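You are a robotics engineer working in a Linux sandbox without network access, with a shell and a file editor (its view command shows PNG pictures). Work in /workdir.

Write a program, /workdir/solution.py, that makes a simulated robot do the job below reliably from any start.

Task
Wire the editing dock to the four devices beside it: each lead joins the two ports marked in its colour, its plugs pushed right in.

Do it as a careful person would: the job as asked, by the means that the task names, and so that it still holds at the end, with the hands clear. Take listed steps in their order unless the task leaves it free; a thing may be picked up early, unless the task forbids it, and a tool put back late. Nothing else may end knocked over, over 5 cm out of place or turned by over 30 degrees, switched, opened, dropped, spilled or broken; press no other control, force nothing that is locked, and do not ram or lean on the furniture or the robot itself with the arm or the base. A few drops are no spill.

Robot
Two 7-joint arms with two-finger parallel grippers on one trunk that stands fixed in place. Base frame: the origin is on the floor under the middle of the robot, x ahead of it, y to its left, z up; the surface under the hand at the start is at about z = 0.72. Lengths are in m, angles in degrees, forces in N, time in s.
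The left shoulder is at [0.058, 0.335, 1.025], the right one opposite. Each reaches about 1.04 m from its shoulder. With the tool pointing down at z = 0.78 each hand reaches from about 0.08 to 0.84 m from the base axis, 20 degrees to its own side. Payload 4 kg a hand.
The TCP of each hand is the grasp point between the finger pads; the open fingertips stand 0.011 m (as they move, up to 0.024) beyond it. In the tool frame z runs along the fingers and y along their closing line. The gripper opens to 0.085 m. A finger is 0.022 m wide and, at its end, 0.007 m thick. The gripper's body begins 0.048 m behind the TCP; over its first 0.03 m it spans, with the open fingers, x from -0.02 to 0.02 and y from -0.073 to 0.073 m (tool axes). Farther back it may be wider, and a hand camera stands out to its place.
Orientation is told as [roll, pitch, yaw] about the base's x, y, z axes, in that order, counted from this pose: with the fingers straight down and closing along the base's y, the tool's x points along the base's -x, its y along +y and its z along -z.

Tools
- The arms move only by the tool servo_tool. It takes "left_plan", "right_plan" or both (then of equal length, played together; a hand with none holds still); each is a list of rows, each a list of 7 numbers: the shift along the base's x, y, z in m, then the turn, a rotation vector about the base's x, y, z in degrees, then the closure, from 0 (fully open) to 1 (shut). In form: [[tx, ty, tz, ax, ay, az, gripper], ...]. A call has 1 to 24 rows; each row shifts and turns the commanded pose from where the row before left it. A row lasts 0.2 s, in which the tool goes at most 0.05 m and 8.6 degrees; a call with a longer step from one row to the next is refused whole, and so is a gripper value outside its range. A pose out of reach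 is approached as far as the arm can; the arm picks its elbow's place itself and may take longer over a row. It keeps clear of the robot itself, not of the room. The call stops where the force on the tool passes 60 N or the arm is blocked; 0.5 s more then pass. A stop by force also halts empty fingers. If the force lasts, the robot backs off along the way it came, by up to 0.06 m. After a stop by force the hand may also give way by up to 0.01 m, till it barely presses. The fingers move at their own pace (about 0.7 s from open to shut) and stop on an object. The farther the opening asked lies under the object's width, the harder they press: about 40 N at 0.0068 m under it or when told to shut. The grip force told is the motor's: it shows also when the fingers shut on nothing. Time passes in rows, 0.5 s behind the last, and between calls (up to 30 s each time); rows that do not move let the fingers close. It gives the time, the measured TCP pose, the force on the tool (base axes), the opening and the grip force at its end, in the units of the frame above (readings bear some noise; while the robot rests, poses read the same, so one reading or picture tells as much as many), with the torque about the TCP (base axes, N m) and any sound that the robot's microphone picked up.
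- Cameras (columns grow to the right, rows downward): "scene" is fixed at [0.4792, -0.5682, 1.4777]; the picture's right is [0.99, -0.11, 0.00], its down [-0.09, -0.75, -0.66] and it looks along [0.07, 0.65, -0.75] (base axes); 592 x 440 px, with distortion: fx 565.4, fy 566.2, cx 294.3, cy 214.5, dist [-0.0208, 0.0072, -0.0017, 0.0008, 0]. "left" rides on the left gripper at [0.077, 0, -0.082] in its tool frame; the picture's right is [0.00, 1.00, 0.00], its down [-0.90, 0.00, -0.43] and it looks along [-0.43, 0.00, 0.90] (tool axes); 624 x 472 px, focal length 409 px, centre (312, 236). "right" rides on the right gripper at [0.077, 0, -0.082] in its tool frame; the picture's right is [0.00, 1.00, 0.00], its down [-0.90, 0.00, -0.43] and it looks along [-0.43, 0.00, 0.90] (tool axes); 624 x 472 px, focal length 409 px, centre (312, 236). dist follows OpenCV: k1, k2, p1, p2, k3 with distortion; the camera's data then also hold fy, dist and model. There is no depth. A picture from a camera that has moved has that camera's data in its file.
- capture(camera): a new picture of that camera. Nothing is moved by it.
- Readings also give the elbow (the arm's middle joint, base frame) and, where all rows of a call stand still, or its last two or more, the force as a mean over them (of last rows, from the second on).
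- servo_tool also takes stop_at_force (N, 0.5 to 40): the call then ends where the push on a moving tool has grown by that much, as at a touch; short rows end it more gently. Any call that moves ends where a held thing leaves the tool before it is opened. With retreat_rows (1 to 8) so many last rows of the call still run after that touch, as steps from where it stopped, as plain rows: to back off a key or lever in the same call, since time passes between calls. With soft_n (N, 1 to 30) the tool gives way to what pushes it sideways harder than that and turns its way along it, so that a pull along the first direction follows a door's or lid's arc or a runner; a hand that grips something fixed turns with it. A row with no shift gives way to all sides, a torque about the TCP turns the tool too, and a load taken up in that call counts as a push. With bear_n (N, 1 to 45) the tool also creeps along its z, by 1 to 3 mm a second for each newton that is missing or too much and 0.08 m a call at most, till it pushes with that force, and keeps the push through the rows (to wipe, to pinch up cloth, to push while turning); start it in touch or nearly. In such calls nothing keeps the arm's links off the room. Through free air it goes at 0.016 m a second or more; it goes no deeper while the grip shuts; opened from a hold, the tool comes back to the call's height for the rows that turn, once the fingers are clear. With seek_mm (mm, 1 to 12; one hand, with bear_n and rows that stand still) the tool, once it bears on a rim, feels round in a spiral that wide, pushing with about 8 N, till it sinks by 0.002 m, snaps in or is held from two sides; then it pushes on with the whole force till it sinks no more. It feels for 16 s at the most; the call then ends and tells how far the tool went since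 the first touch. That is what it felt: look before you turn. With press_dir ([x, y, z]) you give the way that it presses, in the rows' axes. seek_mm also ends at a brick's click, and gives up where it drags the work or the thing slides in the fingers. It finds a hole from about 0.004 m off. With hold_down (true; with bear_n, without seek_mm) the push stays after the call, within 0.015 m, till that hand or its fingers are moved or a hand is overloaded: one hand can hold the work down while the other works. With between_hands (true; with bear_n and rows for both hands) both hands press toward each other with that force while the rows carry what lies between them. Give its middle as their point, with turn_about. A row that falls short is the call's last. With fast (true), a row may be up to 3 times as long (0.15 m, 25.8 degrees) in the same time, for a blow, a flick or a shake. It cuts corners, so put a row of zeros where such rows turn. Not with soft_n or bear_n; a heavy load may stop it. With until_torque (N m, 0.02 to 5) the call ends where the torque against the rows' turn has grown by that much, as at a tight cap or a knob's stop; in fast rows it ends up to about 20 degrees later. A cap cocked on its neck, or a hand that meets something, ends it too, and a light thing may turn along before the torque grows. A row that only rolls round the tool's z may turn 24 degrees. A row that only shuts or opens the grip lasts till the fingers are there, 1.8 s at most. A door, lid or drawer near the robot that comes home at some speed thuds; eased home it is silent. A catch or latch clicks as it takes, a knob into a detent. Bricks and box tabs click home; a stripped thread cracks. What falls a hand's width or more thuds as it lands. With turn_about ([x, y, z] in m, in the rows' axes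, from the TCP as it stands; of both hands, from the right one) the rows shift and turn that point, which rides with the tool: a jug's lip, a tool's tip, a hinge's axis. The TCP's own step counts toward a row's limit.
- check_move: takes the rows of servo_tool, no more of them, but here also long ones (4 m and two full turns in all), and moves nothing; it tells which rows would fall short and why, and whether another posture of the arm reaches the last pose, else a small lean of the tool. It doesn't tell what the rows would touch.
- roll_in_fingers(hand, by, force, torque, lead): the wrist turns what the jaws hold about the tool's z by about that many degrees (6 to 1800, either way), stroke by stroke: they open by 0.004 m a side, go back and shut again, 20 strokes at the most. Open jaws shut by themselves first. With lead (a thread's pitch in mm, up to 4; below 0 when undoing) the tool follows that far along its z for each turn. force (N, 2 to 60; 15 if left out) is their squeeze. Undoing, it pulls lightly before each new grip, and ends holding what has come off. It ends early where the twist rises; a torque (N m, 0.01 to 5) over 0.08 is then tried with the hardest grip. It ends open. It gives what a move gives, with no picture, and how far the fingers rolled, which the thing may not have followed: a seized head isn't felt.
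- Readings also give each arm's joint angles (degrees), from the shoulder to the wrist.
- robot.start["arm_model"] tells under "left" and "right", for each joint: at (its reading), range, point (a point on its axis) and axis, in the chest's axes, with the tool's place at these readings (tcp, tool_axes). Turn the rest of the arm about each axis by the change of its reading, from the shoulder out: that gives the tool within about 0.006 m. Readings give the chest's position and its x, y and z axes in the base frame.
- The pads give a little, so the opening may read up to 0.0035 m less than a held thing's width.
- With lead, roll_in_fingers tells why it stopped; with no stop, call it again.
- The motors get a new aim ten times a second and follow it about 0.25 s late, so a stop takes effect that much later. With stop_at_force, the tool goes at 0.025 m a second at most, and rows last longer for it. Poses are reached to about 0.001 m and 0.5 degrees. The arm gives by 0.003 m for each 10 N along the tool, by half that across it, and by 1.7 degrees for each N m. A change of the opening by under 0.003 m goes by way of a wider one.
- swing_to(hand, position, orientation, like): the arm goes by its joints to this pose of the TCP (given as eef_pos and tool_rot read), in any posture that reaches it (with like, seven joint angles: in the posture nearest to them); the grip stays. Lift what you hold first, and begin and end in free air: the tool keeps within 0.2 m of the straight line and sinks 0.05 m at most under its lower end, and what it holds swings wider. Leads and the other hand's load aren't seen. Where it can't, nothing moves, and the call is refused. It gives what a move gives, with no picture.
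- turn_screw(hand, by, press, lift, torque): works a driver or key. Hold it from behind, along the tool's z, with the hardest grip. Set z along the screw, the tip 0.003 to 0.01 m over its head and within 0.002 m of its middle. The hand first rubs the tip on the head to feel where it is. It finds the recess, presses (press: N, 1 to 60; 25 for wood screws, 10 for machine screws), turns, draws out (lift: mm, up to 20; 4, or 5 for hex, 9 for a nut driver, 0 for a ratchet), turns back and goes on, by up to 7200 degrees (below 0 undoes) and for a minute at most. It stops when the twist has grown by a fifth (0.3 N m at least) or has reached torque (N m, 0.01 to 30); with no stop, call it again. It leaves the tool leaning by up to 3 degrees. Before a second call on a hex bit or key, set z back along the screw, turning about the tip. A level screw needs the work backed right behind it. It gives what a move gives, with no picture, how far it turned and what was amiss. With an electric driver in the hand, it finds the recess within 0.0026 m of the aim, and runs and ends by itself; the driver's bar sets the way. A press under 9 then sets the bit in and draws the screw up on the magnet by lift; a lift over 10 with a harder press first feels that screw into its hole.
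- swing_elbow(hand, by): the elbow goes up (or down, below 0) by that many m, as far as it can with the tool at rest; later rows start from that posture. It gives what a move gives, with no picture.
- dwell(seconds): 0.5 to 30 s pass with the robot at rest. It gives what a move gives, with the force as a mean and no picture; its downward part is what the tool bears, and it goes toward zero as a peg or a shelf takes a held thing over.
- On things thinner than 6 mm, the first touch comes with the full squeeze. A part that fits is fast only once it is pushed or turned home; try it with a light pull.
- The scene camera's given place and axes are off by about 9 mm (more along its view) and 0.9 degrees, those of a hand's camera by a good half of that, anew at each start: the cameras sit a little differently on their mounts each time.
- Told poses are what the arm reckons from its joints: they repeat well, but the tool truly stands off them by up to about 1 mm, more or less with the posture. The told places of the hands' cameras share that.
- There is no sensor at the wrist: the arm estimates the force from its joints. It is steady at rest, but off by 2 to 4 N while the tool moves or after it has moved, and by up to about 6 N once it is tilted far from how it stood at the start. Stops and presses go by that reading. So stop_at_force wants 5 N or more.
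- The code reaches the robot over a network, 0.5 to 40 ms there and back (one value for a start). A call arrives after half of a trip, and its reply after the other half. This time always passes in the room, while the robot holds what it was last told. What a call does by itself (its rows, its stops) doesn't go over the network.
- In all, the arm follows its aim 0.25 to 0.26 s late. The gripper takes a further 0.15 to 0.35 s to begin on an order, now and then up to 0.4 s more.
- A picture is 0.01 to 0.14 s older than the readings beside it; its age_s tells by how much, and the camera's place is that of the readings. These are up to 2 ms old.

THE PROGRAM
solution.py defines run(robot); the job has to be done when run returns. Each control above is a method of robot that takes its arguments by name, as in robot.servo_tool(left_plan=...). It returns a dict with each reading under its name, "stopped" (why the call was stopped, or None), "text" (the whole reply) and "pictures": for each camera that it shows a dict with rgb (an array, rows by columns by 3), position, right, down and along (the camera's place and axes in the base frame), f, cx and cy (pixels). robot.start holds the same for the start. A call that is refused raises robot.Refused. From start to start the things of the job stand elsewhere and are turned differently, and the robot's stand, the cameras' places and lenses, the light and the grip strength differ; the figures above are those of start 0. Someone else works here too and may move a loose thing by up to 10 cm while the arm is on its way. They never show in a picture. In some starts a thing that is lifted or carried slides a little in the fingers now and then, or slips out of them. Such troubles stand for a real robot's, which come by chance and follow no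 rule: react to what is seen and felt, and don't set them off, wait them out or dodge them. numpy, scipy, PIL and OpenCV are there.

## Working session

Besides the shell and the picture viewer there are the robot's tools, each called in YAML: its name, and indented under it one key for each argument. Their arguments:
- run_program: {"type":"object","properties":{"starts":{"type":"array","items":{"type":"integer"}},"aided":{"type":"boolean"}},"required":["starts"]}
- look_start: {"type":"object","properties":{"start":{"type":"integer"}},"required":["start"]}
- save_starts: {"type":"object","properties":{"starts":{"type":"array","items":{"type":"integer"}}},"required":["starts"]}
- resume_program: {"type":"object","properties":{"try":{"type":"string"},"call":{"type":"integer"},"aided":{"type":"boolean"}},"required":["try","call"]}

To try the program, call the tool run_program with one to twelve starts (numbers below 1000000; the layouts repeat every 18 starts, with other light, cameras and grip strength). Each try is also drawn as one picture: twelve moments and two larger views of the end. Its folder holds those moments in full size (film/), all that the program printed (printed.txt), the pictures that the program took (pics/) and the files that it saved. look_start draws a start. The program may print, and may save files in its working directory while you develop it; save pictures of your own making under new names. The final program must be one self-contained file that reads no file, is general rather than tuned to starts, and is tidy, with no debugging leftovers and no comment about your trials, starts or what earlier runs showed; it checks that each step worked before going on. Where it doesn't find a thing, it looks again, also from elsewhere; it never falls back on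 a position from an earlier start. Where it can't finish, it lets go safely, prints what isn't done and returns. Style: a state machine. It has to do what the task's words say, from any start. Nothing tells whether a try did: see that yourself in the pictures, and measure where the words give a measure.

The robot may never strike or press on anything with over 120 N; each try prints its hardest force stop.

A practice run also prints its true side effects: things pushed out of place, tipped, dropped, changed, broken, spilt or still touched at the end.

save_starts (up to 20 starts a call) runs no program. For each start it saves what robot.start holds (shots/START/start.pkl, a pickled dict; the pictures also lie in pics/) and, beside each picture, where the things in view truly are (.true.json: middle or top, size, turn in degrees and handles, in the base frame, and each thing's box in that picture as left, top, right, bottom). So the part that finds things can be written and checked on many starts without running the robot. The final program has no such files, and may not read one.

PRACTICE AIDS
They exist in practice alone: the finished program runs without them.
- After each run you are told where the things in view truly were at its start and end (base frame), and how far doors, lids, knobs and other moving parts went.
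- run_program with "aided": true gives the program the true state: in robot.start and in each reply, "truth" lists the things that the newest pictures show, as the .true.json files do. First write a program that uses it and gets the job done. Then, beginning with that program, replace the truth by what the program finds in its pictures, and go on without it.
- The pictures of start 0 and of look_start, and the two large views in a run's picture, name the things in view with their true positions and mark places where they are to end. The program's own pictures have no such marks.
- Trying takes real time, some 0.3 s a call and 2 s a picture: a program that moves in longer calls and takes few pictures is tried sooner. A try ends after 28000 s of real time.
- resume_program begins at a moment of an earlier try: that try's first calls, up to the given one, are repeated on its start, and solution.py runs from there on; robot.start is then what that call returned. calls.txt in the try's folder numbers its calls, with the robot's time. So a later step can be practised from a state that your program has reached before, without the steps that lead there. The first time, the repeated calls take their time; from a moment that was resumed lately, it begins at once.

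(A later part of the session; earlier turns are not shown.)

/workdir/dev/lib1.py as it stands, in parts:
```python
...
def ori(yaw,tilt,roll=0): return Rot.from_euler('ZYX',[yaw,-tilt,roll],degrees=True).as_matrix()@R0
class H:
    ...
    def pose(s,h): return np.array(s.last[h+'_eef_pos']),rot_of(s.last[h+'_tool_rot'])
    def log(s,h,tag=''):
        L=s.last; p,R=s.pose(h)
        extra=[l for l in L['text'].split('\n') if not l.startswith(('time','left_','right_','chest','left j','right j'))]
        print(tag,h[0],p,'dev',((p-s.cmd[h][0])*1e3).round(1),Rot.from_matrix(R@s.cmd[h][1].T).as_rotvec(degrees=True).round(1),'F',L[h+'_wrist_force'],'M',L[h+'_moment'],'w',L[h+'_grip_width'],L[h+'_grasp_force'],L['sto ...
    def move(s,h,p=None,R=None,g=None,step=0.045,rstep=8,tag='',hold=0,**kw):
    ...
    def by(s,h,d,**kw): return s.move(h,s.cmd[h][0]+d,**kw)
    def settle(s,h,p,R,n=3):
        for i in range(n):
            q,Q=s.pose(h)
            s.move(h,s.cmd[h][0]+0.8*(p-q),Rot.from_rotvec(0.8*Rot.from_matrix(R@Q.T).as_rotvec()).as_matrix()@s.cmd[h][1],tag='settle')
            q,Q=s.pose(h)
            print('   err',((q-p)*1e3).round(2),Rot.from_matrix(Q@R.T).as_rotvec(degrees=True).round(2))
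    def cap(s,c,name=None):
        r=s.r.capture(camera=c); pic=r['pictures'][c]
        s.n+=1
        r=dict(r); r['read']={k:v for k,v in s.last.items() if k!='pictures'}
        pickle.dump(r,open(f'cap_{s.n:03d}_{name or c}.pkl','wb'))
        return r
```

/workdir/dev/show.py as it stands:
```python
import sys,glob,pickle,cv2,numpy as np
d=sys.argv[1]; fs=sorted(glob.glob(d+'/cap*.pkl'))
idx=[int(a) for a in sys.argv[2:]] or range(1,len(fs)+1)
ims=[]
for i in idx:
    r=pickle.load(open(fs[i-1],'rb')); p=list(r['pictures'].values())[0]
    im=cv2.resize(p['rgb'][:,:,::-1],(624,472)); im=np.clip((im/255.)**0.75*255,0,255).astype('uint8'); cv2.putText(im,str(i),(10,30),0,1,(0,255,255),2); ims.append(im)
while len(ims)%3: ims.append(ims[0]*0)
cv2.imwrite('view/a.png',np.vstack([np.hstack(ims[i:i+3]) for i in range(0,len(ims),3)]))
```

run_program:
  starts: [0]
  aided: true

```text
start 0: the program ran to its end; ended at 76 s after 80 calls; force stops 1, the hardest at 61 N; side effects: none; picture: runs/005_start0/film.png
truly, at the start (base frame, m): red lead middle [0.64, 0.059, 0.733]; red plug middle [0.652, -0.162, 0.736], turned -177.0 degrees; red plug middle [0.628, 0.277, 0.735], turned 3.0 degrees; blue lead middle [0.568, 0.055, 0.733]; blue plug middle [0.58, -0.165, 0.736], turned -177.0 degrees; blue plug middle [0.556, 0.273, 0.735], turned 3.0 degrees; white lead middle [0.679, 0.0, 0.734]; white plug middle [0.667, 0.218, 0.736], turned 3.0 degrees; white plug middle [0.691, -0.219, 0.736], turned -177.0 degrees; yellow lead middle [0.607, -0.004, 0.734]; yellow plug middle [0.595, 0.218, 0.737], turned 3.0 degrees; yellow plug middle [0.62, -0.226, 0.737], turned -177.0 degrees; dock board middle [0.684, 0.03, 0.788], turned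 -87.0 degrees
truly, at the end (base frame, m): red lead middle [0.64, 0.059, 0.733]; red plug middle [0.652, -0.162, 0.736], turned -177.0 degrees; red plug middle [0.628, 0.277, 0.735], turned 3.0 degrees; blue lead middle [0.568, 0.055, 0.733]; blue plug middle [0.58, -0.166, 0.736], turned -177.0 degrees; blue plug middle [0.556, 0.273, 0.735], turned 3.0 degrees; white lead middle [0.679, 0.0, 0.734]; white plug middle [0.668, 0.218, 0.736], turned 3.0 degrees; white plug middle [0.691, -0.218, 0.736], turned -177.0 degrees; yellow lead middle [0.607, -0.004, 0.734]; yellow plug middle [0.595, 0.218, 0.737], turned 3.0 degrees; yellow plug middle [0.62, -0.226, 0.737], turned -177.0 degrees; dock board middle [0.684, 0.03, 0.788], turned -87.0 degrees
  -0.5] [ 1.1 -0.4  0.3] F [0.7, 1.3, 1.3] M [-0.2, 0.24, 0.11] w 0.0 29.2 None ['stops so far: 1, the hardest at 61 N']
push 11.4 l [0.706  0.0029 0.7934] dev [ 1.   1.1 -0.4] [ 1.1 -0.4  0.3] F [-0.2, 1.4, 0.0] M [-0.19, -0.02, -0.06] w 0.0 28.6 None ['stops so far: 1, the hardest at 61 N']
push 12.3 l [0.7061 0.0029 0.7936] dev [ 0.6  1.  -0.2] [ 1.1 -0.4  0.3] F [0.8, 1.6, -0.4] M [-0.23, 0.14, -0.06] w 0.0 29.8 None ['stops so far: 1, the hardest at 61 N']
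push 12.4 l [0.7069 0.0027 0.7935] dev [ 0.9  0.8 -0.3] [ 1.1 -0.4  0.3] F [1.2, 1.5, 0.3] M [-0.2, 0.22, -0.12] w 0.0 28.3 None ['stops so far: 1, the hardest at 61 N']
back 13.2 l [0.707  0.0027 0.7937] dev [ 1.5  0.8 -0.1] [ 1.1 -0.4  0.3] F [1.0, 0.9, 0.7] M [-0.09, 0.18, -0.01] w 0.0 28.6 None ['stops so far: 1, the hardest at 61 N']
back 13.3 l [0.7062 0.0029 0.7937] dev [ 1.2  1.1 -0.1] [ 1.1 -0.4  0.3] F [0.2, 1.1, 0.3] M [-0.02, -0.13, -0.06] w 0.0 29.2 None ['stops so far: 1, the hardest at 61 N']
back 12.5 l [0.7062 0.0029 0.7935] dev [ 1.7  1.1 -0.3] [ 1.1 -0.4  0.3] F [0.6, 0.9, 0.3] M [0.03, -0.01, -0.04] w 0.0 28.3 None ['stops so far: 1, the hardest at 61 N']
back 12.5 l [0.7051 0.0027 0.7932] dev [ 1.1  0.9 -0.6] [ 1.1 -0.4  0.3] F [0.3, -0.2, -0.8] M [-0.09, 0.02, 0.1] w 0.0 29.1 None ['stops so far: 1, the hardest at 61 N']
back 11.4 l [0.7051 0.0027 0.7931] dev [ 1.6  1.  -0.7] [ 1.1 -0.4  0.3] F [0.1, 0.4, -0.7] M [-0.15, 0.03, 0.11] w 0.0 29.1 None ['stops so far: 1, the hardest at 61 N']
back 11.4 l [0.7042 0.0028 0.7934] dev [ 1.2  1.1 -0.4] [ 1.1 -0.4  0.3] F [-0.1, 1.3, 0.0] M [-0.06, -0.09, -0.08] w 0.0 29.0 None ['stops so far: 1, the hardest at 61 N']
back 10.5 l [0.7041 0.0028 0.7932] dev [ 1.6  1.1 -0.6] [ 1.1 -0.4  0.3] F [0.2, 1.6, 0.3] M [-0.16, -0.04, -0.01] w 0.0 28.7 None ['stops so far: 1, the hardest at 61 N']
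back 10.4 l [0.7032 0.0029 0.7934] dev [ 1.2  1.2 -0.4] [ 1.1 -0.4  0.3] F [1.2, 0.8, -0.2] M [-0.06, 0.08, -0.07] w 0.0 28.8 None ['stops so far: 1, the hardest at 61 N']
 l [0.7032 0.0029 0.7934] dev [ 1.2  1.2 -0.4] [ 1.1 -0.4  0.3] F [1.6, 0.5, -0.3] M [0.01, 0.18, -0.1] w 0.0339 0.1 None ['stops so far: 1, the hardest at 61 N']
 l [0.6931 0.0033 0.8529] dev [ 1.1  1.6 -0.9] [ 1.1 -0.4  0.3] F [0.7, 1.9, -1.1] M [-0.25, 0.19, -0.24] w 0.0339 0.0 None ['stops so far: 1, the hardest at 61 N']
 l [0.5294 0.1231 1.0304] dev [ 0.6  1.4 -0.6] [ 1.1 -0.9 -0.1] F [1.3, -0.9, 1.2] M [0.11, 0.17, 0.03] w 0.0852 0.0 None ['stops so far: 1, the hardest at 61 N']
```

```bash
cd /workdir; d=$(ls -d runs/* | tail -1); cat $d/printed.txt; python3 dev/show.py $d
```

```text
 r [ 0.5069 -0.4004  1.0314] dev [-0.3 -0.1  0.4] [0.2 0.  0.1] F [-0.3, 0.9, 0.0] M [-0.08, 0.02, 0.03] w 0.0852 0.0 None []
 l [0.6675 0.2125 0.877 ] dev [ 0.2 -0.1 -0.3] [-0.2 -0.1  0.2] F [0.8, -0.3, 0.8] M [-0.15, 0.09, 0.02] w 0.0381 0.0 None []
 l [0.668  0.2126 0.7879] dev [ 0.7 -0.   0.6] [-0.2 -0.1  0.2] F [2.2, 1.4, 1.4] M [-0.21, 0.25, 0.15] w 0.0381 0.0 None []
 l [0.6683 0.2126 0.7716] dev [ 1.  -0.  10.3] [-0.6 -1.9  0.2] F [-6.9, 3.3, 17.0] M [-0.28, -0.78, 0.16] w 0.0375 0.0 None []
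settle l [0.6685 0.2127 0.7717] dev [ 2.   0.1 18.7] [-0.9 -3.4  0.4] F [-15.9, 4.2, 29.4] M [-0.38, -1.61, 0.08] w 0.0369 0.0 None []
   err [ 1.22  0.08 10.43] [-0.39 -1.89  0.21]
settle l [0.6687 0.2129 0.7718] dev [ 3.2  0.3 27.1] [-1.3 -4.7  0.3] F [-18.9, 7.4, 39.1] M [-0.59, -2.24, 0.21] w 0.0369 0.1 None []
   err [ 1.42  0.28 10.53] [-0.51 -1.7  -0.04]
settle l [0.6691 0.2128 0.7716] dev [ 4.7  0.4 35.4] [-1.6 -6.5  0.4] F [-27.2, 10.2, 52.1] M [-0.97, -2.97, -0.23] w 0.0363 0.1 None []
   err [ 1.82  0.18 10.33] [-0.38 -2.08  0.07]
down l [0.6704 0.211  0.771 ] dev [ 6.  -1.4 35.3] [-2.2 -7.6  0.4] F [-0.9, 1.5, 1.7] M [-0.35, 0.22, -0.04] w 0.0393 0.1 stopped in row 1 (left hand): the force on the tool passed its limit at 61 N (the readings are from after the stop); the commanded pose is now the measured one ['stops so far: 1, the hardest at 61 N', 'stopped in row 1 (left hand): the force on the tool passed its limit at 61 N (the readings are from after the stop); the commanded pose is now the measured one']
down l [0.6698 0.2116 0.7714] dev [-0.6  0.6  0.9] [ 0.4  0.5 -0.2] F [-1.7, 0.9, 5.8] M [-0.29, 0.12, -0.1] w 0.0384 0.1 None ['stops so far: 1, the hardest at 61 N']
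down l [0.6698 0.2116 0.7714] dev [-0.6  0.6  1.4] [ 0.4  0.5 -0.2] F [-1.8, 0.8, 5.9] M [-0.28, 0.12, -0.11] w 0.0384 0.0 None ['stops so far: 1, the hardest at 61 N']
down l [0.6698 0.2117 0.7714] dev [-0.6  0.7  1.9] [ 0.4  0.5 -0.2] F [-1.8, 0.8, 6.0] M [-0.27, 0.1, -0.12] w 0.0384 0.1 None ['stops so far: 1, the hardest at 61 N']
down l [0.6699 0.2116 0.7713] dev [-0.5  0.6  2.3] [ 0.3  0.3 -0.2] F [-3.3, 1.2, 7.7] M [-0.36, -0.1, -0.04] w 0.0384 0.0 None ['stops so far: 1, the hardest at 61 N']
down l [0.6699 0.2116 0.7713] dev [-0.5  0.6  2.8] [ 0.3  0.3 -0.2] F [-1.4, 0.9, 6.8] M [-0.31, 0.01, 0.08] w 0.0384 0.0 None ['stops so far: 1, the hardest at 61 N']
down l [0.6698 0.2113 0.7713] dev [-0.6  0.3  3.3] [0.4 0.4 0.2] F [-2.4, 0.2, 8.0] M [-0.07, 0.1, 0.03] w 0.0384 0.2 None ['stops so far: 1, the hardest at 61 N']
down l [0.6698 0.2113 0.7713] dev [-0.6  0.3  3.8] [0.3 0.3 0.2] F [-2.6, 0.3, 7.8] M [-0.09, 0.17, 0.09] w 0.0384 0.0 None ['stops so far: 1, the hardest at 61 N']
 l [0.6712 0.2127 0.7671] dev [ 0.8  1.7 -0.4] [0.4 1.3 0.1] F [2.5, 0.1, 3.7] M [-0.16, 0.17, 0.09] w 0.0 29.4 None ['stops so far: 1, the hardest at 61 N']
off [-0.0156  0.0048  0.0342]
 l [0.6701 0.2132 0.8271] dev [-0.3  2.2 -0.4] [0.4 1.  0.2] F [1.0, 0.3, -0.5] M [0.06, 0.27, -0.02] w 0.0 29.3 None ['stops so far: 1, the hardest at 61 N']
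 l [0.6645 0.0027 0.8326] dev [ 0.8  1.8 -1. ] [ 1.  -0.6 -0. ] F [1.4, 0.7, -0.3] M [-0.22, 0.17, -0.1] w 0.0 28.9 None ['stops so far: 1, the hardest at 61 N']
 l [0.691  0.0042 0.792 ] dev [ 1.3  1.8 -1.6] [ 0.9 -0.5  0.1] F [1.9, 0.5, 0.4] M [0.03, 0.32, 0.12] w 0.0 28.7 None ['stops so far: 1, the hardest at 61 N']
settle l [0.6894 0.0025 0.7935] dev [ 0.7  1.6 -1.4] [ 1.2 -0.4  0.1] F [0.6, 0.6, -0.2] M [-0.13, 0.31, -0.1] w 0.0 29.2 None ['stops so far: 1, the hardest at 61 N']
   err [-0.3   0.15 -0.1 ] [0.49 0.03 0.08]
settle l [0.6895 0.0021 0.795 ] dev [0.6 1.3 0. ] [ 1.1 -0.4  0.2] F [2.2, -0.5, 1.4] M [0.05, 0.38, 0.12] w 0.0 29.2 None ['stops so far: 1, the hardest at 61 N']
   err [-0.2  -0.25  1.4 ] [-0.   -0.    0.08]
settle l [0.6902 0.0025 0.7932] dev [ 1.1  1.5 -0.6] [ 1.1 -0.4  0.3] F [0.5, 0.6, 1.1] M [0.0, 0.12, 0.08] w 0.0 29.2 None ['stops so far: 1, the hardest at 61 N']
   err [ 0.5   0.15 -0.4 ] [-0.   -0.    0.08]
push -3.5 l [0.6901 0.0024 0.7933] dev [ 0.5  1.4 -0.5] [ 1.1 -0.4  0.3] F [1.0, 0.8, 0.9] M [-0.04, 0.16, 0.05] w 0.0 29.1 None ['stops so far: 1, the hardest at 61 N']
push -3.6 l [0.691  0.0025 0.793 ] dev [ 0.9  1.5 -0.8] [ 1.1 -0.4  0.3] F [0.4, -0.8, 0.4] M [-0.03, 0.17, 0.04] w 0.0 29.0 None ['stops so far: 1, the hardest at 61 N']
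push -2.7 l [0.691  0.0025 0.7931] dev [ 0.4  1.5 -0.7] [ 1.1 -0.4  0.3] F [0.6, -0.6, 0.2] M [-0.1, 0.21, -0.07] w 0.0 28.9 None ['stops so far: 1, the hardest at 61 N']
push -2.7 l [0.692  0.0023 0.7932] dev [ 0.9  1.2 -0.6] [ 1.1 -0.4  0.3] F [2.1, 0.6, 0.7] M [-0.18, 0.36, -0.03] w 0.0 29.2 None ['stops so far: 1, the hardest at 61 N']
push -1.7 l [0.6931 0.0033 0.7932] dev [ 1.5  2.2 -0.6] [ 1.1 -0.4  0.3] F [1.0, 0.8, 0.2] M [-0.17, 0.3, 0.12] w 0.0 28.7 None ['stops so far: 1, the hardest at 61 N']
push -0.6 l [0.6931 0.0032 0.7933] dev [ 1.   2.1 -0.5] [ 1.1 -0.4  0.3] F [0.7, 1.0, 0.2] M [-0.19, 0.24, 0.21] w 0.0 28.8 None ['stops so far: 1, the hardest at 61 N']
push -0.6 l [0.6931 0.0033 0.7933] dev [ 0.5  2.2 -0.5] [ 1.1 -0.4  0.3] F [0.7, 1.3, 0.0] M [-0.28, 0.17, 0.25] w 0.0 29.2 None ['stops so far: 1, the hardest at 61 N']
push -0.6 l [0.6939 0.003  0.7931] dev [ 0.8  1.8 -0.7] [ 1.1 -0.4  0.3] F [-0.3, 0.3, -0.1] M [-0.02, -0.09, 0.08] w 0.0 28.7 None ['stops so far: 1, the hardest at 61 N']
push 0.2 l [0.6952 0.003  0.7932] dev [ 1.6  1.8 -0.6] [ 1.1 -0.4  0.3] F [0.6, 0.8, 0.7] M [-0.26, 0.19, 0.02] w 0.0 28.4 None ['stops so far: 1, the hardest at 61 N']
push 1.5 l [0.6951 0.003  0.7932] dev [ 1.   1.8 -0.6] [ 1.1 -0.4  0.3] F [0.2, 0.7, 1.1] M [-0.17, 0.2, 0.09] w 0.0 28.5 None ['stops so far: 1, the hardest at 61 N']
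push 1.4 l [0.696  0.003  0.7931] dev [ 1.4  1.7 -0.7] [ 1.1 -0.4  0.3] F [1.1, 0.4, 1.3] M [0.01, 0.2, 0.08] w 0.0 28.9 None ['stops so far: 1, the hardest at 61 N']
push 2.3 l [0.696  0.0031 0.7932] dev [ 0.9  1.8 -0.6] [ 1.1 -0.4  0.3] F [1.0, 1.0, 0.9] M [-0.15, 0.17, -0.01] w 0.0 28.8 None ['stops so far: 1, the hardest at 61 N']
push 2.3 l [0.6971 0.0028 0.7931] dev [ 1.5  1.5 -0.7] [ 1.1 -0.4  0.3] F [1.3, 0.1, 1.5] M [0.03, 0.2, 0.02] w 0.0 28.9 None ['stops so far: 1, the hardest at 61 N']
push 3.4 l [0.6971 0.0029 0.7933] dev [ 1.   1.6 -0.5] [ 1.1 -0.4  0.3] F [1.4, 0.7, 1.3] M [-0.02, 0.11, 0.18] w 0.0 28.5 None ['stops so far: 1, the hardest at 61 N']
push 3.4 l [0.6979 0.0026 0.7932] dev [ 1.3  1.2 -0.6] [ 1.1 -0.4  0.3] F [0.3, 0.4, 1.6] M [-0.01, 0.11, 0.12] w 0.0 28.4 None ['stops so far: 1, the hardest at 61 N']
push 4.2 l [0.698  0.0026 0.7934] dev [ 0.9  1.2 -0.4] [ 1.1 -0.4  0.3] F [0.4, 0.4, 1.3] M [0.04, 0.19, 0.06] w 0.0 29.3 None ['stops so far: 1, the hardest at 61 N']
push 4.3 l [0.699  0.0026 0.7932] dev [ 1.5  1.2 -0.6] [ 1.1 -0.4  0.3] F [0.6, 1.2, 0.9] M [-0.26, 0.14, -0.11] w 0.0 29.2 None ['stops so far: 1, the hardest at 61 N']
push 5.3 l [0.699  0.0026 0.7933] dev [ 1.   1.2 -0.5] [ 1.1 -0.4  0.3] F [0.3, 1.1, 1.2] M [-0.34, 0.13, -0.11] w 0.0 29.4 None ['stops so far: 1, the hardest at 61 N']
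push 5.3 l [0.7002 0.0025 0.7938] dev [ 1.7  1.  -0. ] [ 1.1 -0.4  0.3] F [1.4, 0.8, 0.8] M [-0.14, 0.32, -0.03] w 0.0 28.3 None ['stops so far: 1, the hardest at 61 N']
push 6.5 l [0.7001 0.0024 0.7934] dev [ 1.1  0.9 -0.4] [ 1.1 -0.4  0.3] F [-0.3, 0.2, 1.2] M [-0.13, -0.01, -0.01] w 0.0 29.1 None ['stops so far: 1, the hardest at 61 N']
push 6.4 l [0.7001 0.0024 0.7934] dev [ 0.6  0.9 -0.4] [ 1.1 -0.4  0.3] F [-0.8, 0.1, 1.8] M [-0.12, -0.04, 0.03] w 0.0 28.6 None ['stops so far: 1, the hardest at 61 N']
push 6.4 l [0.7007 0.0023 0.7933] dev [ 0.7  0.7 -0.5] [ 1.1 -0.4  0.3] F [0.7, 1.3, 1.0] M [-0.25, 0.12, 0.13] w 0.0 28.6 None ['stops so far: 1, the hardest at 61 N']
push 7.0 l [0.7008 0.0023 0.7935] dev [ 0.3  0.7 -0.3] [ 1.1 -0.4  0.3] F [0.5, 1.0, 0.7] M [-0.2, 0.09, 0.1] w 0.0 29.0 None ['stops so far: 1, the hardest at 61 N']
push 7.1 l [0.7021 0.0034 0.7932] dev [ 1.1  1.8 -0.6] [ 1.1 -0.4  0.3] F [0.6, -0.5, 0.7] M [0.07, 0.06, -0.01] w 0.0 28.8 None ['stops so far: 1, the hardest at 61 N']
push 8.4 l [0.7021 0.0034 0.7934] dev [ 0.6  1.8 -0.4] [ 1.1 -0.4  0.3] F [1.1, -0.6, 0.2] M [0.02, 0.1, -0.05] w 0.0 28.7 None ['stops so far: 1, the hardest at 61 N']
push 8.4 l [0.7028 0.0032 0.7932] dev [ 0.8  1.5 -0.6] [ 1.1 -0.4  0.3] F [0.4, -0.5, -0.6] M [0.05, -0.03, 0.02] w 0.0 29.2 None ['stops so far: 1, the hardest at 61 N']
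push 9.1 l [0.7029 0.0032 0.7933] dev [ 0.4  1.5 -0.5] [ 1.1 -0.4  0.3] F [0.6, -0.8, -0.8] M [0.05, 0.12, 0.01] w 0.0 28.6 None ['stops so far: 1, the hardest at 61 N']
push 9.2 l [0.704  0.003  0.7933] dev [ 1.   1.3 -0.5] [ 1.1 -0.4  0.3] F [1.1, 0.2, -1.1] M [0.11, 0.17, -0.02] w 0.0 28.6 None ['stops so far: 1, the hardest at 61 N']
push 10.3 l [0.7041 0.003  0.7935] dev [ 0.6  1.3 -0.3] [ 1.1 -0.4  0.3] F [0.7, 0.1, -1.0] M [0.06, 0.05, -0.06] w 0.0 28.6 None ['stops so far: 1, the hardest at 61 N']
push 10.4 l [0.705  0.0028 0.7931] dev [ 1.   1.  -0.7] [ 1.1 -0.4  0.3] F [1.0, 1.2, 1.3] M [-0.14, 0.35, 0.12] w 0.0 29.4 None ['stops so far: 1, the hardest at 61 N']
push 11.3 l [0.7051 0.0028 0.7933] dev [ 0.6  1.  -0.5] [ 1.1 -0.4  0.3] F [0.7, 1.3, 1.3] M [-0.2, 0.24, 0.11] w 0.0 29.2 None ['stops so far: 1, the hardest at 61 N']
push 11.4 l [0.706  0.0029 0.7934] dev [ 1.   1.1 -0.4] [ 1.1 -0.4  0.3] F [-0.2, 1.4, 0.0] M [-0.19, -0.02, -0.06] w 0.0 28.6 None ['stops so far: 1, the hardest at 61 N']
push 12.3 l [0.7061 0.0029 0.7936] dev [ 0.6  1.  -0.2] [ 1.1 -0.4  0.3] F [0.8, 1.6, -0.4] M [-0.23, 0.14, -0.06] w 0.0 29.8 None ['stops so far: 1, the hardest at 61 N']
push 12.4 l [0.7069 0.0027 0.7935] dev [ 0.9  0.8 -0.3] [ 1.1 -0.4  0.3] F [1.2, 1.5, 0.3] M [-0.2, 0.22, -0.12] w 0.0 28.3 None ['stops so far: 1, the hardest at 61 N']
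back 13.2 l [0.707  0.0027 0.7937] dev [ 1.5  0.8 -0.1] [ 1.1 -0.4  0.3] F [1.0, 0.9, 0.7] M [-0.09, 0.18, -0.01] w 0.0 28.6 None ['stops so far: 1, the hardest at 61 N']
back 13.3 l [0.7062 0.0029 0.7937] dev [ 1.2  1.1 -0.1] [ 1.1 -0.4  0.3] F [0.2, 1.1, 0.3] M [-0.02, -0.13, -0.06] w 0.0 29.2 None ['stops so far: 1, the hardest at 61 N']
back 12.5 l [0.7062 0.0029 0.7935] dev [ 1.7  1.1 -0.3] [ 1.1 -0.4  0.3] F [0.6, 0.9, 0.3] M [0.03, -0.01, -0.04] w 0.0 28.3 None ['stops so far: 1, the hardest at 61 N']
back 12.5 l [0.7051 0.0027 0.7932] dev [ 1.1  0.9 -0.6] [ 1.1 -0.4  0.3] F [0.3, -0.2, -0.8] M [-0.09, 0.02, 0.1] w 0.0 29.1 None ['stops so far: 1, the hardest at 61 N']
back 11.4 l [0.7051 0.0027 0.7931] dev [ 1.6  1.  -0.7] [ 1.1 -0.4  0.3] F [0.1, 0.4, -0.7] M [-0.15, 0.03, 0.11] w 0.0 29.1 None ['stops so far: 1, the hardest at 61 N']
back 11.4 l [0.7042 0.0028 0.7934] dev [ 1.2  1.1 -0.4] [ 1.1 -0.4  0.3] F [-0.1, 1.3, 0.0] M [-0.06, -0.09, -0.08] w 0.0 29.0 None ['stops so far: 1, the hardest at 61 N']
back 10.5 l [0.7041 0.0028 0.7932] dev [ 1.6  1.1 -0.6] [ 1.1 -0.4  0.3] F [0.2, 1.6, 0.3] M [-0.16, -0.04, -0.01] w 0.0 28.7 None ['stops so far: 1, the hardest at 61 N']
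back 10.4 l [0.7032 0.0029 0.7934] dev [ 1.2  1.2 -0.4] [ 1.1 -0.4  0.3] F [1.2, 0.8, -0.2] M [-0.06, 0.08, -0.07] w 0.0 28.8 None ['stops so far: 1, the hardest at 61 N']
 l [0.7032 0.0029 0.7934] dev [ 1.2  1.2 -0.4] [ 1.1 -0.4  0.3] F [1.6, 0.5, -0.3] M [0.01, 0.18, -0.1] w 0.0339 0.1 None ['stops so far: 1, the hardest at 61 N']
 l [0.6931 0.0033 0.8529] dev [ 1.1  1.6 -0.9] [ 1.1 -0.4  0.3] F [0.7, 1.9, -1.1] M [-0.25, 0.19, -0.24] w 0.0339 0.0 None ['stops so far: 1, the hardest at 61 N']
 l [0.5294 0.1231 1.0304] dev [ 0.6  1.4 -0.6] [ 1.1 -0.9 -0.1] F [1.3, -0.9, 1.2] M [0.11, 0.17, 0.03] w 0.0852 0.0 None ['stops so far: 1, the hardest at 61 N']
```

View /workdir/view/a.png

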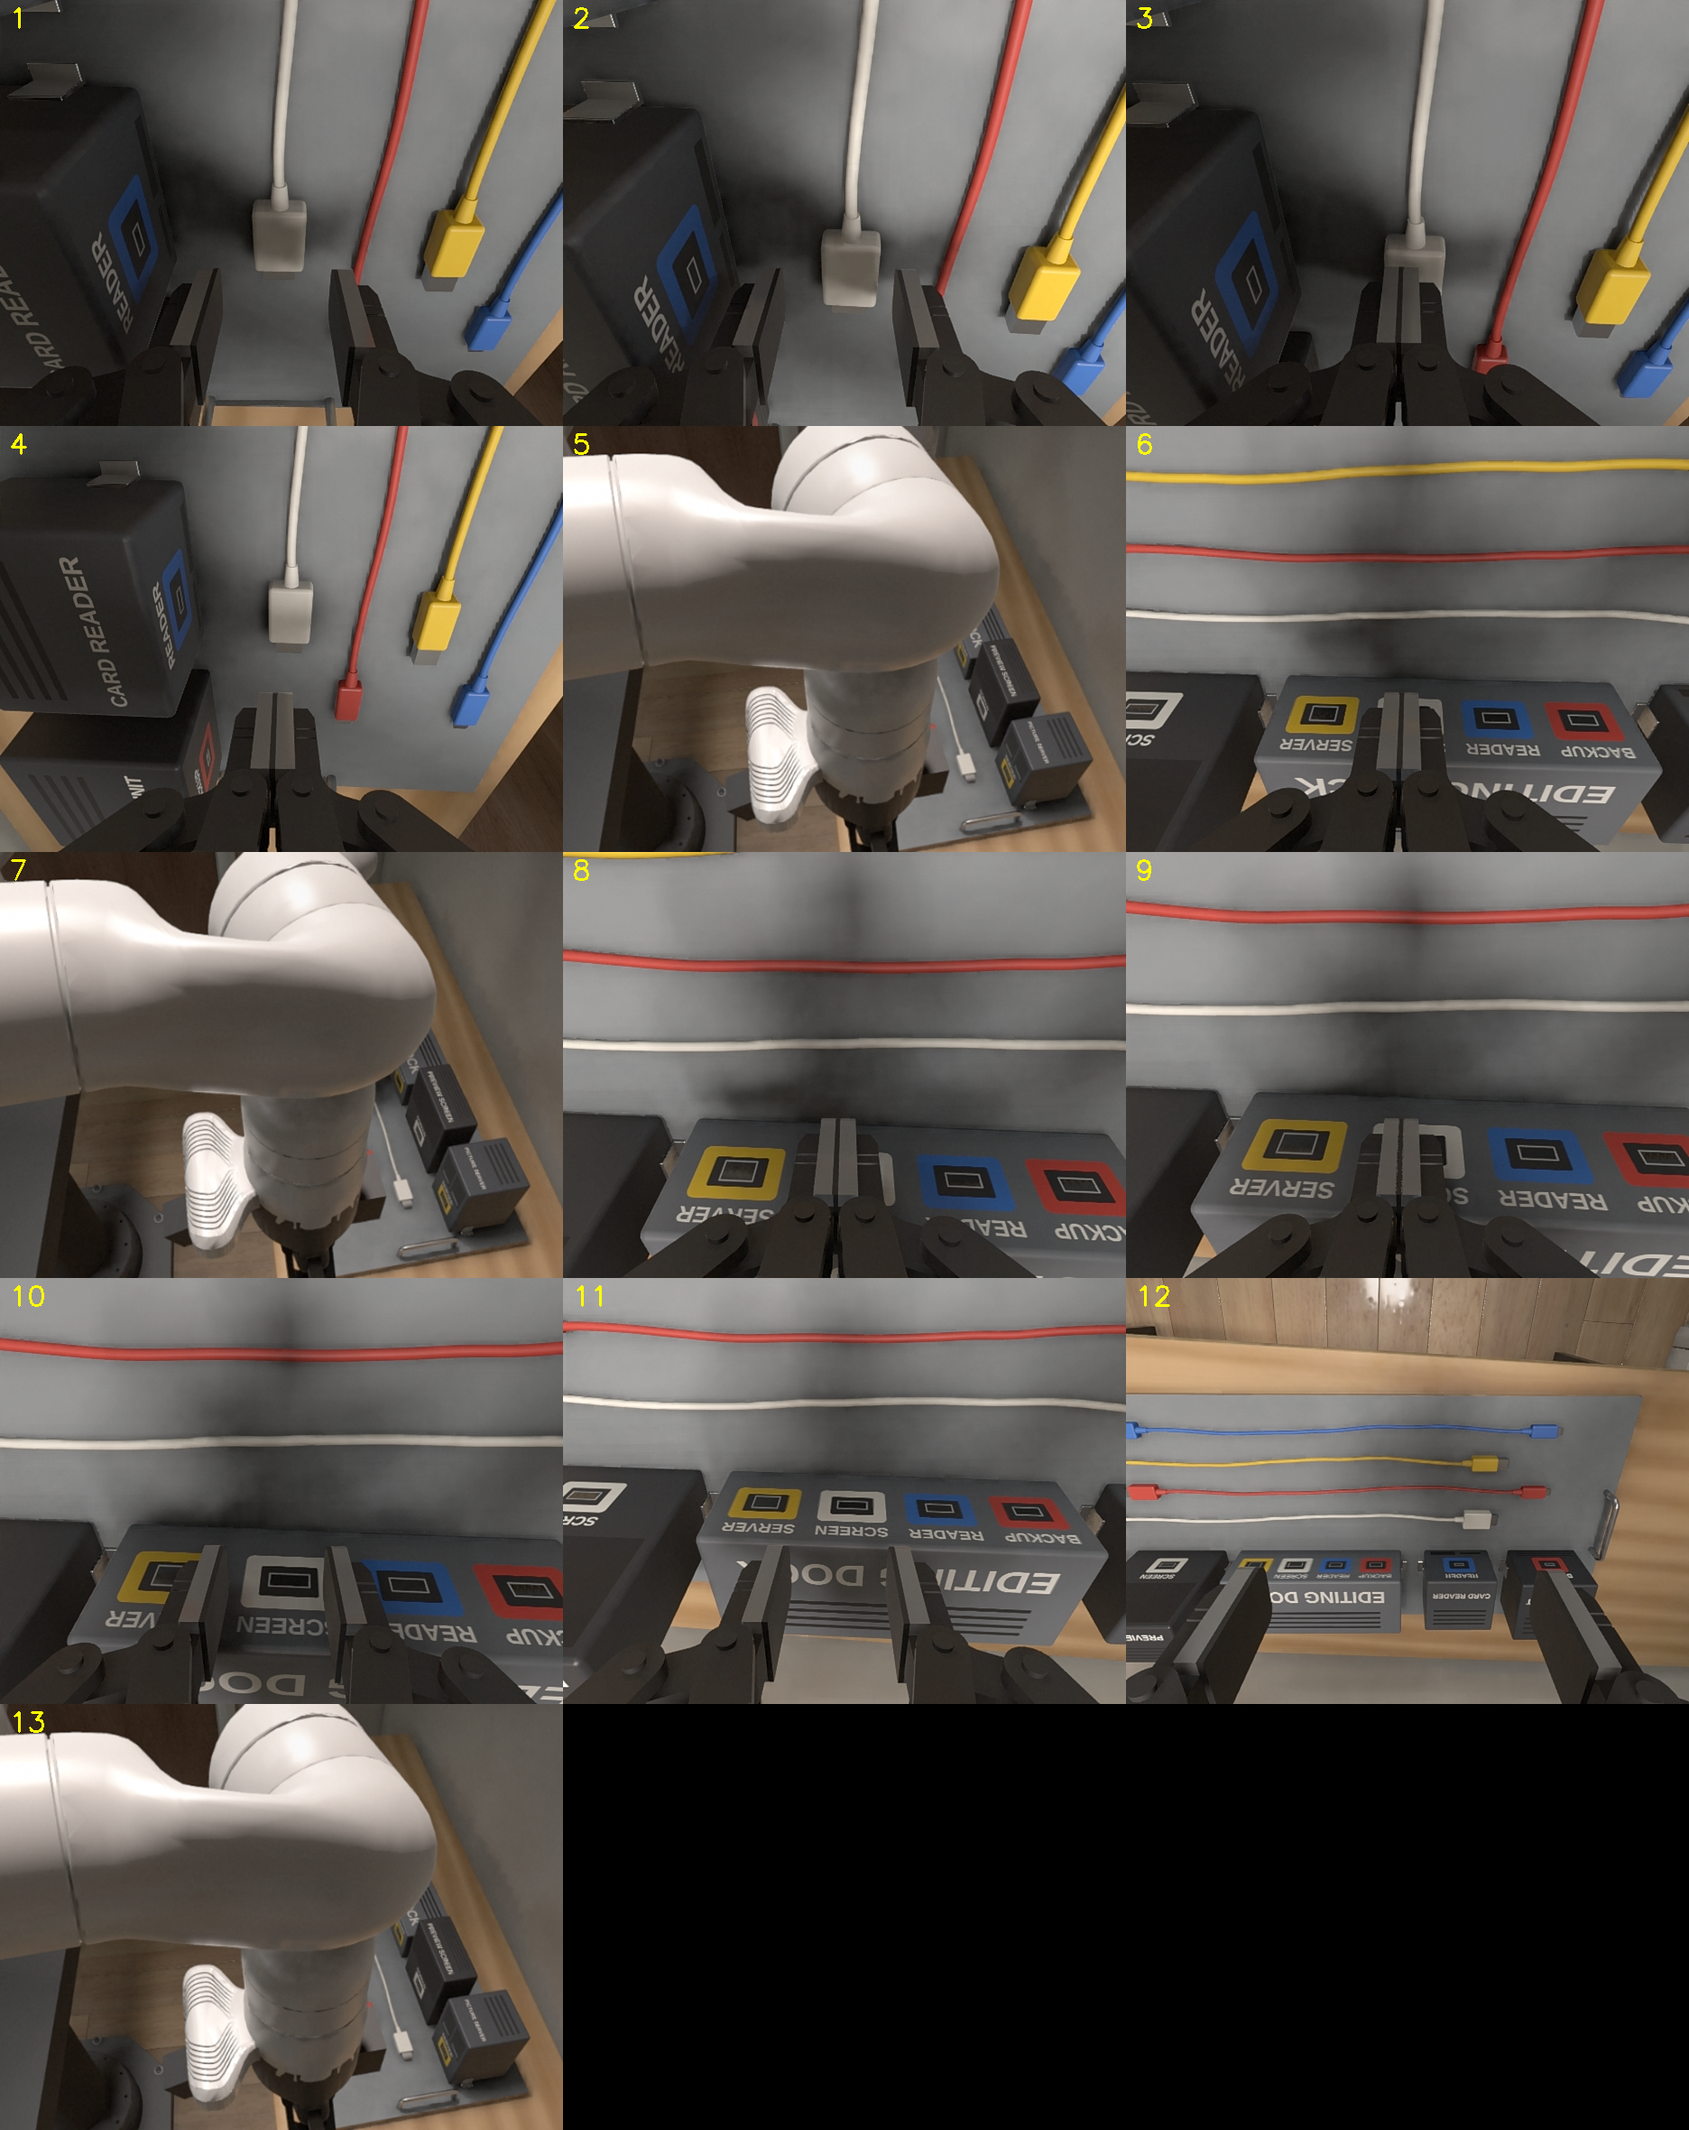

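```bash
cd /workdir; python3 - <<'E'
s=open('dev/lib1.py').read()
s=s.replace("if not l.startswith(('time',","if not l.startswith(('stops so','stopped','time',")
s=s.replace("print(tag,h[0],p,'dev'","if tag: print(tag,h[0],p,'dev'")
s=s.replace("'M',L[h+'_moment'],","")
s=s.replace("tag='settle')","tag='')")
open('dev/lib1.py','w').write(s)
E
sed -i 's/im=cv2.resize(p\[.rgb.\]\[:,:,::-1\],(624,472))/im=cv2.resize(p["rgb"][:,:,::-1],(468,354),interpolation=cv2.INTER_AREA)/' dev/show.py
cat dev/lib1.py > solution.py; cat >> solution.py <<'E'
DIM={17:(.030,.0095,.010),14:(.028,.006,.009),21:(.032,.009,.011),15:(.028,.013,.013)}
def run(robot):
    h=H(robot)
    T=robot.start['truth']
    yaw=3.12; a=np.radians(yaw)
    ex=np.array([np.cos(a),np.sin(a),0]); ey=np.array([-ex[1],ex[0],0]); ez=np.array([0,0,1.]); c=np.array([.684,.03,0.731])
    def P(x,y,z): return c+x*ex+y*ey+[0,0,z]
    h.move('right',P(-0.4,-0.2,0.2),ori(yaw,0))
    hand='left'
    t=[t for t in T if t['name']=='white plug' and t['centre'][1]>0][0]
    body,tip,hh=DIM[round(t['size'][0]*1000)]
    py=t['yaw']+90; u=np.array([np.cos(np.radians(py)),np.sin(np.radians(py)),0])
    front=np.array(t['centre'])+u*(t['size'][2]/2-tip); front[2]=0.731+hh/2
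    tilt=12
    R=ori(py,tilt,-10)
    pad=front-u*0.017; pad[2]=0.731+0.001+0.011*np.sin(np.radians(tilt))+0.0215*np.sin(np.radians(10))
    tcp=pad-R[:,2]*0.0235
    h.move(hand,tcp-R[:,2]*0.12,R,g=0.66)
    h.move(hand,tcp-R[:,2]*0.02,R,tag='hover')
    h.move(hand,tcp+[0,0,0.002],R,step=0.01,tag='near')
    for i in range(6): 
        L=h.by(hand,[0,0,-0.0007],tag='down',hold=2)
        if L[hand+'_wrist_force'][2]>4: break
    h.by(hand,[0,0,0.001],tag='up')
    h.cap(hand)
    h.move(hand,g=1.0,hold=3,tag='shut'); h.cap(hand)
    p,Q=h.pose(hand); off=Q.T@(front-p); Rp=ori(py,tilt).T@ori(py,0)
    print('off',off); off[1]=0
    h.by(hand,[-0.02,0,0.06],step=0.02); h.cap(hand); h.cap('scene')
    port=P(0.0392,-0.0233-0.0007,0.032)
    R2=ori(yaw,0)@Rp.T
    def at(d,z=0): return port-ex*(tip+d)+ez*z-R2@off
    h.move(hand,at(0.02,0.03),R2,step=0.02,rstep=6); h.cap(hand); h.cap('scene')
    h.move(hand,at(0.004),R2,step=0.01)
    h.settle(hand,at(0.004),R2); h.cap(hand)
    for i in range(20):
        L=h.by(hand,ex*0.001,tag='push %.1f'%((h.pose(hand)[0]-at(0))@ex*1e3),hold=2)
        if np.array(L[hand+'_wrist_force'])@ex<-12: break
    h.cap(hand)
    for i in range(8):
        L=h.by(hand,-ex*0.0005,tag='back %.1f'%((h.pose(hand)[0]-at(0))@ex*1e3),hold=2)
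        if np.array(L[hand+'_wrist_force'])@ex>4: break
    h.move(hand,g=0.6,hold=2); h.cap(hand)
    h.by(hand,[-0.01,0,0.06]); h.cap(hand)
    h.move(hand,P(-0.15,-0.05,0.3),ori(yaw,0),g=0); h.cap(hand); h.cap('scene')
E
```

```text
(no output)
```

run_program:
  starts: [0]
  aided: true

```text
start 0: the program ran to its end; ended at 53 s after 55 calls; force stops 0; side effects: none; picture: runs/006_start0/film.png
truly, at the start (base frame, m): red lead middle [0.64, 0.059, 0.733]; red plug middle [0.652, -0.162, 0.736], turned -177.0 degrees; red plug middle [0.628, 0.277, 0.735], turned 3.0 degrees; blue lead middle [0.568, 0.055, 0.733]; blue plug middle [0.58, -0.165, 0.736], turned -177.0 degrees; blue plug middle [0.556, 0.273, 0.735], turned 3.0 degrees; white lead middle [0.679, 0.0, 0.734]; white plug middle [0.667, 0.218, 0.736], turned 3.0 degrees; white plug middle [0.691, -0.219, 0.736], turned -177.0 degrees; yellow lead middle [0.607, -0.004, 0.734]; yellow plug middle [0.595, 0.218, 0.737], turned 3.0 degrees; yellow plug middle [0.62, -0.226, 0.737], turned -177.0 degrees; dock board middle [0.684, 0.03, 0.788], turned -87.0 degrees
truly, at the end (base frame, m): red lead middle [0.64, 0.058, 0.733]; red plug middle [0.652, -0.162, 0.736], turned -176.0 degrees; red plug middle [0.628, 0.276, 0.735], turned 3.0 degrees; blue lead middle [0.568, 0.055, 0.733]; blue plug middle [0.58, -0.165, 0.736], turned -177.0 degrees; blue plug middle [0.556, 0.273, 0.735], turned 3.0 degrees; white lead middle [0.636, -0.093, 0.739]; white plug middle [0.701, 0.01, 0.757], turned -90.0 degrees; white plug middle [0.711, -0.271, 0.736], turned -167.0 degrees; yellow lead middle [0.607, -0.004, 0.734]; yellow plug middle [0.595, 0.218, 0.737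], turned 3.0 degrees; yellow plug middle [0.619, -0.226, 0.737], turned -177.0 degrees; dock board middle [0.684, 0.03, 0.788], turned -87.0 degrees
 -0.    0.08]
push -4.5 l [0.6909 0.0069 0.7866] dev [0.1 0.7 0.9] [ 0.  -0.2  0.2] F [2.4, -0.7, 0.1] w 0.0219 39.7 None []
push -3.4 l [0.692  0.0069 0.7864] dev [0.2 0.6 0.7] [ 0.  -0.2  0.2] F [1.9, 0.0, 0.1] w 0.0219 39.8 None []
push -2.3 l [0.6928 0.0066 0.7864] dev [-0.   0.3  0.7] [ 0.  -0.2  0.2] F [0.8, -1.5, 0.3] w 0.0219 39.2 None []
push -1.5 l [0.6938 0.0067 0.7864] dev [-0.   0.3  0.7] [ 0.  -0.3  0.2] F [0.8, -0.2, -0.3] w 0.0219 39.2 None []
push -0.5 l [0.6947 0.0067 0.7861] dev [-0.1  0.3  0.4] [ 0.  -0.2  0.2] F [1.6, 0.4, 0.1] w 0.0219 40.0 None []
push 0.4 l [0.6956 0.0067 0.7861] dev [-0.2  0.2  0.4] [-0.   0.   0.1] F [-1.1, 1.0, 1.9] w 0.0219 39.8 None []
push 1.3 l [0.6962 0.0065 0.7863] dev [-0.6 -0.   0.6] [-0.1  0.  -0. ] F [-2.0, -0.4, 1.8] w 0.0219 39.8 None []
push 1.9 l [0.6964 0.0064 0.7864] dev [-1.4 -0.2  0.7] [-0.   0.1 -0. ] F [-3.7, 0.6, 1.7] w 0.0219 40.4 None []
push 2.1 l [0.6966 0.0063 0.7864] dev [-2.2 -0.4  0.7] [-0.   0.2 -0. ] F [-6.0, 0.8, 1.9] w 0.0219 39.9 None []
push 2.3 l [0.6968 0.0063 0.7862] dev [-3.  -0.4  0.5] [-0.   0.3 -0. ] F [-8.1, 0.6, 3.4] w 0.0219 39.7 None []
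push 2.5 l [0.6968 0.0063 0.7862] dev [-4.  -0.5  0.5] [-0.   0.3 -0. ] F [-8.0, 0.7, 3.5] w 0.0219 40.1 None []
push 2.5 l [0.6971 0.0062 0.7862] dev [-4.7 -0.6  0.5] [-0.   0.4 -0. ] F [-9.9, 1.4, 4.0] w 0.0219 40.1 None []
push 2.8 l [0.6973 0.0061 0.7863] dev [-5.5 -0.8  0.6] [0.1 0.6 0. ] F [-11.5, 3.2, 4.8] w 0.0219 39.4 None []
push 3.0 l [0.6973 0.006  0.7865] dev [-6.5 -0.9  0.8] [ 0.1  0.7 -0.1] F [-12.8, 2.9, 5.6] w 0.0219 39.8 None []
back 3.0 l [0.6973 0.006  0.7865] dev [-6.  -0.9  0.8] [ 0.1  0.7 -0.1] F [-12.9, 3.1, 5.6] w 0.0219 39.3 None []
back 3.0 l [0.6973 0.0061 0.7865] dev [-5.5 -0.8  0.8] [-0.   0.6 -0.1] F [-10.7, 2.3, 4.3] w 0.0219 39.6 None []
back 3.0 l [0.6972 0.006  0.7864] dev [-5.1 -0.8  0.7] [-0.   0.5 -0. ] F [-8.9, 2.5, 3.7] w 0.0219 39.7 None []
back 2.9 l [0.6972 0.006  0.7864] dev [-4.6 -0.8  0.7] [-0.   0.5 -0. ] F [-8.6, 2.5, 3.7] w 0.0219 40.0 None []
back 2.9 l [0.6972 0.006  0.7864] dev [-4.1 -0.8  0.7] [-0.   0.5 -0. ] F [-8.8, 2.6, 3.8] w 0.0219 39.3 None []
back 2.9 l [0.6972 0.006  0.7863] dev [-3.6 -0.8  0.6] [-0.   0.3 -0. ] F [-6.0, 1.7, 3.6] w 0.0219 40.2 None []
back 2.9 l [0.6972 0.0061 0.7863] dev [-3.1 -0.6  0.6] [-0.   0.3 -0. ] F [-6.1, 1.5, 3.8] w 0.0219 40.1 None []
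back 2.9 l [0.6971 0.0061 0.7863] dev [-2.7 -0.6  0.6] [-0.1  0.2 -0.1] F [-4.8, 0.3, 2.8] w 0.0219 40.3 None []
```

```bash
cd /workdir; d=$(ls -d runs/* | tail -1); head -22 $d/printed.txt; python3 dev/show.py $d
```

```text
hover l [0.6602 0.2083 0.7795] dev [ 0.3  0.1 -0.4] [ 0.1 -0.1 -0. ] F [1.9, -0.2, 0.1] w 0.0288 0.0 None []
near l [0.663  0.2133 0.762 ] dev [-0.2  0.8 -0.7] [0.1 0.  0. ] F [0.8, 0.7, 1.8] w 0.0288 0.0 None []
down l [0.663  0.213  0.7619] dev [-0.2  0.5 -0.1] [ 0.  -0.1 -0. ] F [0.5, -0.3, 0.9] w 0.0288 0.0 None []
down l [0.6629 0.2131 0.7615] dev [-0.3  0.6  0.2] [ 0.1 -0.1 -0. ] F [0.4, -0.3, 1.0] w 0.0288 0.1 None []
down l [0.6629 0.2129 0.7604] dev [-0.3  0.4 -0.2] [ 0.1 -0.1 -0. ] F [0.7, 0.5, 1.6] w 0.0288 0.1 None []
down l [0.663  0.2132 0.7592] dev [-0.2  0.7 -0.7] [ 0.1 -0.1 -0. ] F [1.8, 0.5, 1.8] w 0.0288 0.0 None []
down l [0.663  0.2132 0.7593] dev [-0.2  0.7  0.1] [ 0.1 -0.1 -0. ] F [1.6, -0.1, 2.0] w 0.0288 0.0 None []
down l [0.6632 0.2131 0.7589] dev [-0.   0.6  0.4] [ 0.1 -0.1 -0. ] F [1.6, 0.9, 2.3] w 0.0288 0.3 None []
up l [0.6632 0.2131 0.7589] dev [-0.   0.6 -0.6] [ 0.1 -0.1 -0. ] F [2.3, 1.3, 1.5] w 0.0288 0.0 None []
shut l [0.6631 0.2131 0.759 ] dev [-0.1  0.6 -0.5] [ 0.1 -0.1 -0. ] F [1.9, 0.3, 0.5] w 0.0219 39.3 None []
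off [-0.016   0.0006  0.0268]
   err [ 0.72  0.39 -0.05] [ 0.01 -0.1   0.08]
   err [-0.78 -0.41 -0.45] [ 0.01 -0.1  -0.02]
   err [-0.58  1.09  0.65] [-0.   -0.    0.08]
push -4.5 l [0.6909 0.0069 0.7866] dev [0.1 0.7 0.9] [ 0.  -0.2  0.2] F [2.4, -0.7, 0.1] w 0.0219 39.7 None []
push -3.4 l [0.692  0.0069 0.7864] dev [0.2 0.6 0.7] [ 0.  -0.2  0.2] F [1.9, 0.0, 0.1] w 0.0219 39.8 None []
push -2.3 l [0.6928 0.0066 0.7864] dev [-0.   0.3  0.7] [ 0.  -0.2  0.2] F [0.8, -1.5, 0.3] w 0.0219 39.2 None []
push -1.5 l [0.6938 0.0067 0.7864] dev [-0.   0.3  0.7] [ 0.  -0.3  0.2] F [0.8, -0.2, -0.3] w 0.0219 39.2 None []
push -0.5 l [0.6947 0.0067 0.7861] dev [-0.1  0.3  0.4] [ 0.  -0.2  0.2] F [1.6, 0.4, 0.1] w 0.0219 40.0 None []
push 0.4 l [0.6956 0.0067 0.7861] dev [-0.2  0.2  0.4] [-0.   0.   0.1] F [-1.1, 1.0, 1.9] w 0.0219 39.8 None []
push 1.3 l [0.6962 0.0065 0.7863] dev [-0.6 -0.   0.6] [-0.1  0.  -0. ] F [-2.0, -0.4, 1.8] w 0.0219 39.8 None []
push 1.9 l [0.6964 0.0064 0.7864] dev [-1.4 -0.2  0.7] [-0.   0.1 -0. ] F [-3.7, 0.6, 1.7] w 0.0219 40.4 None []
```

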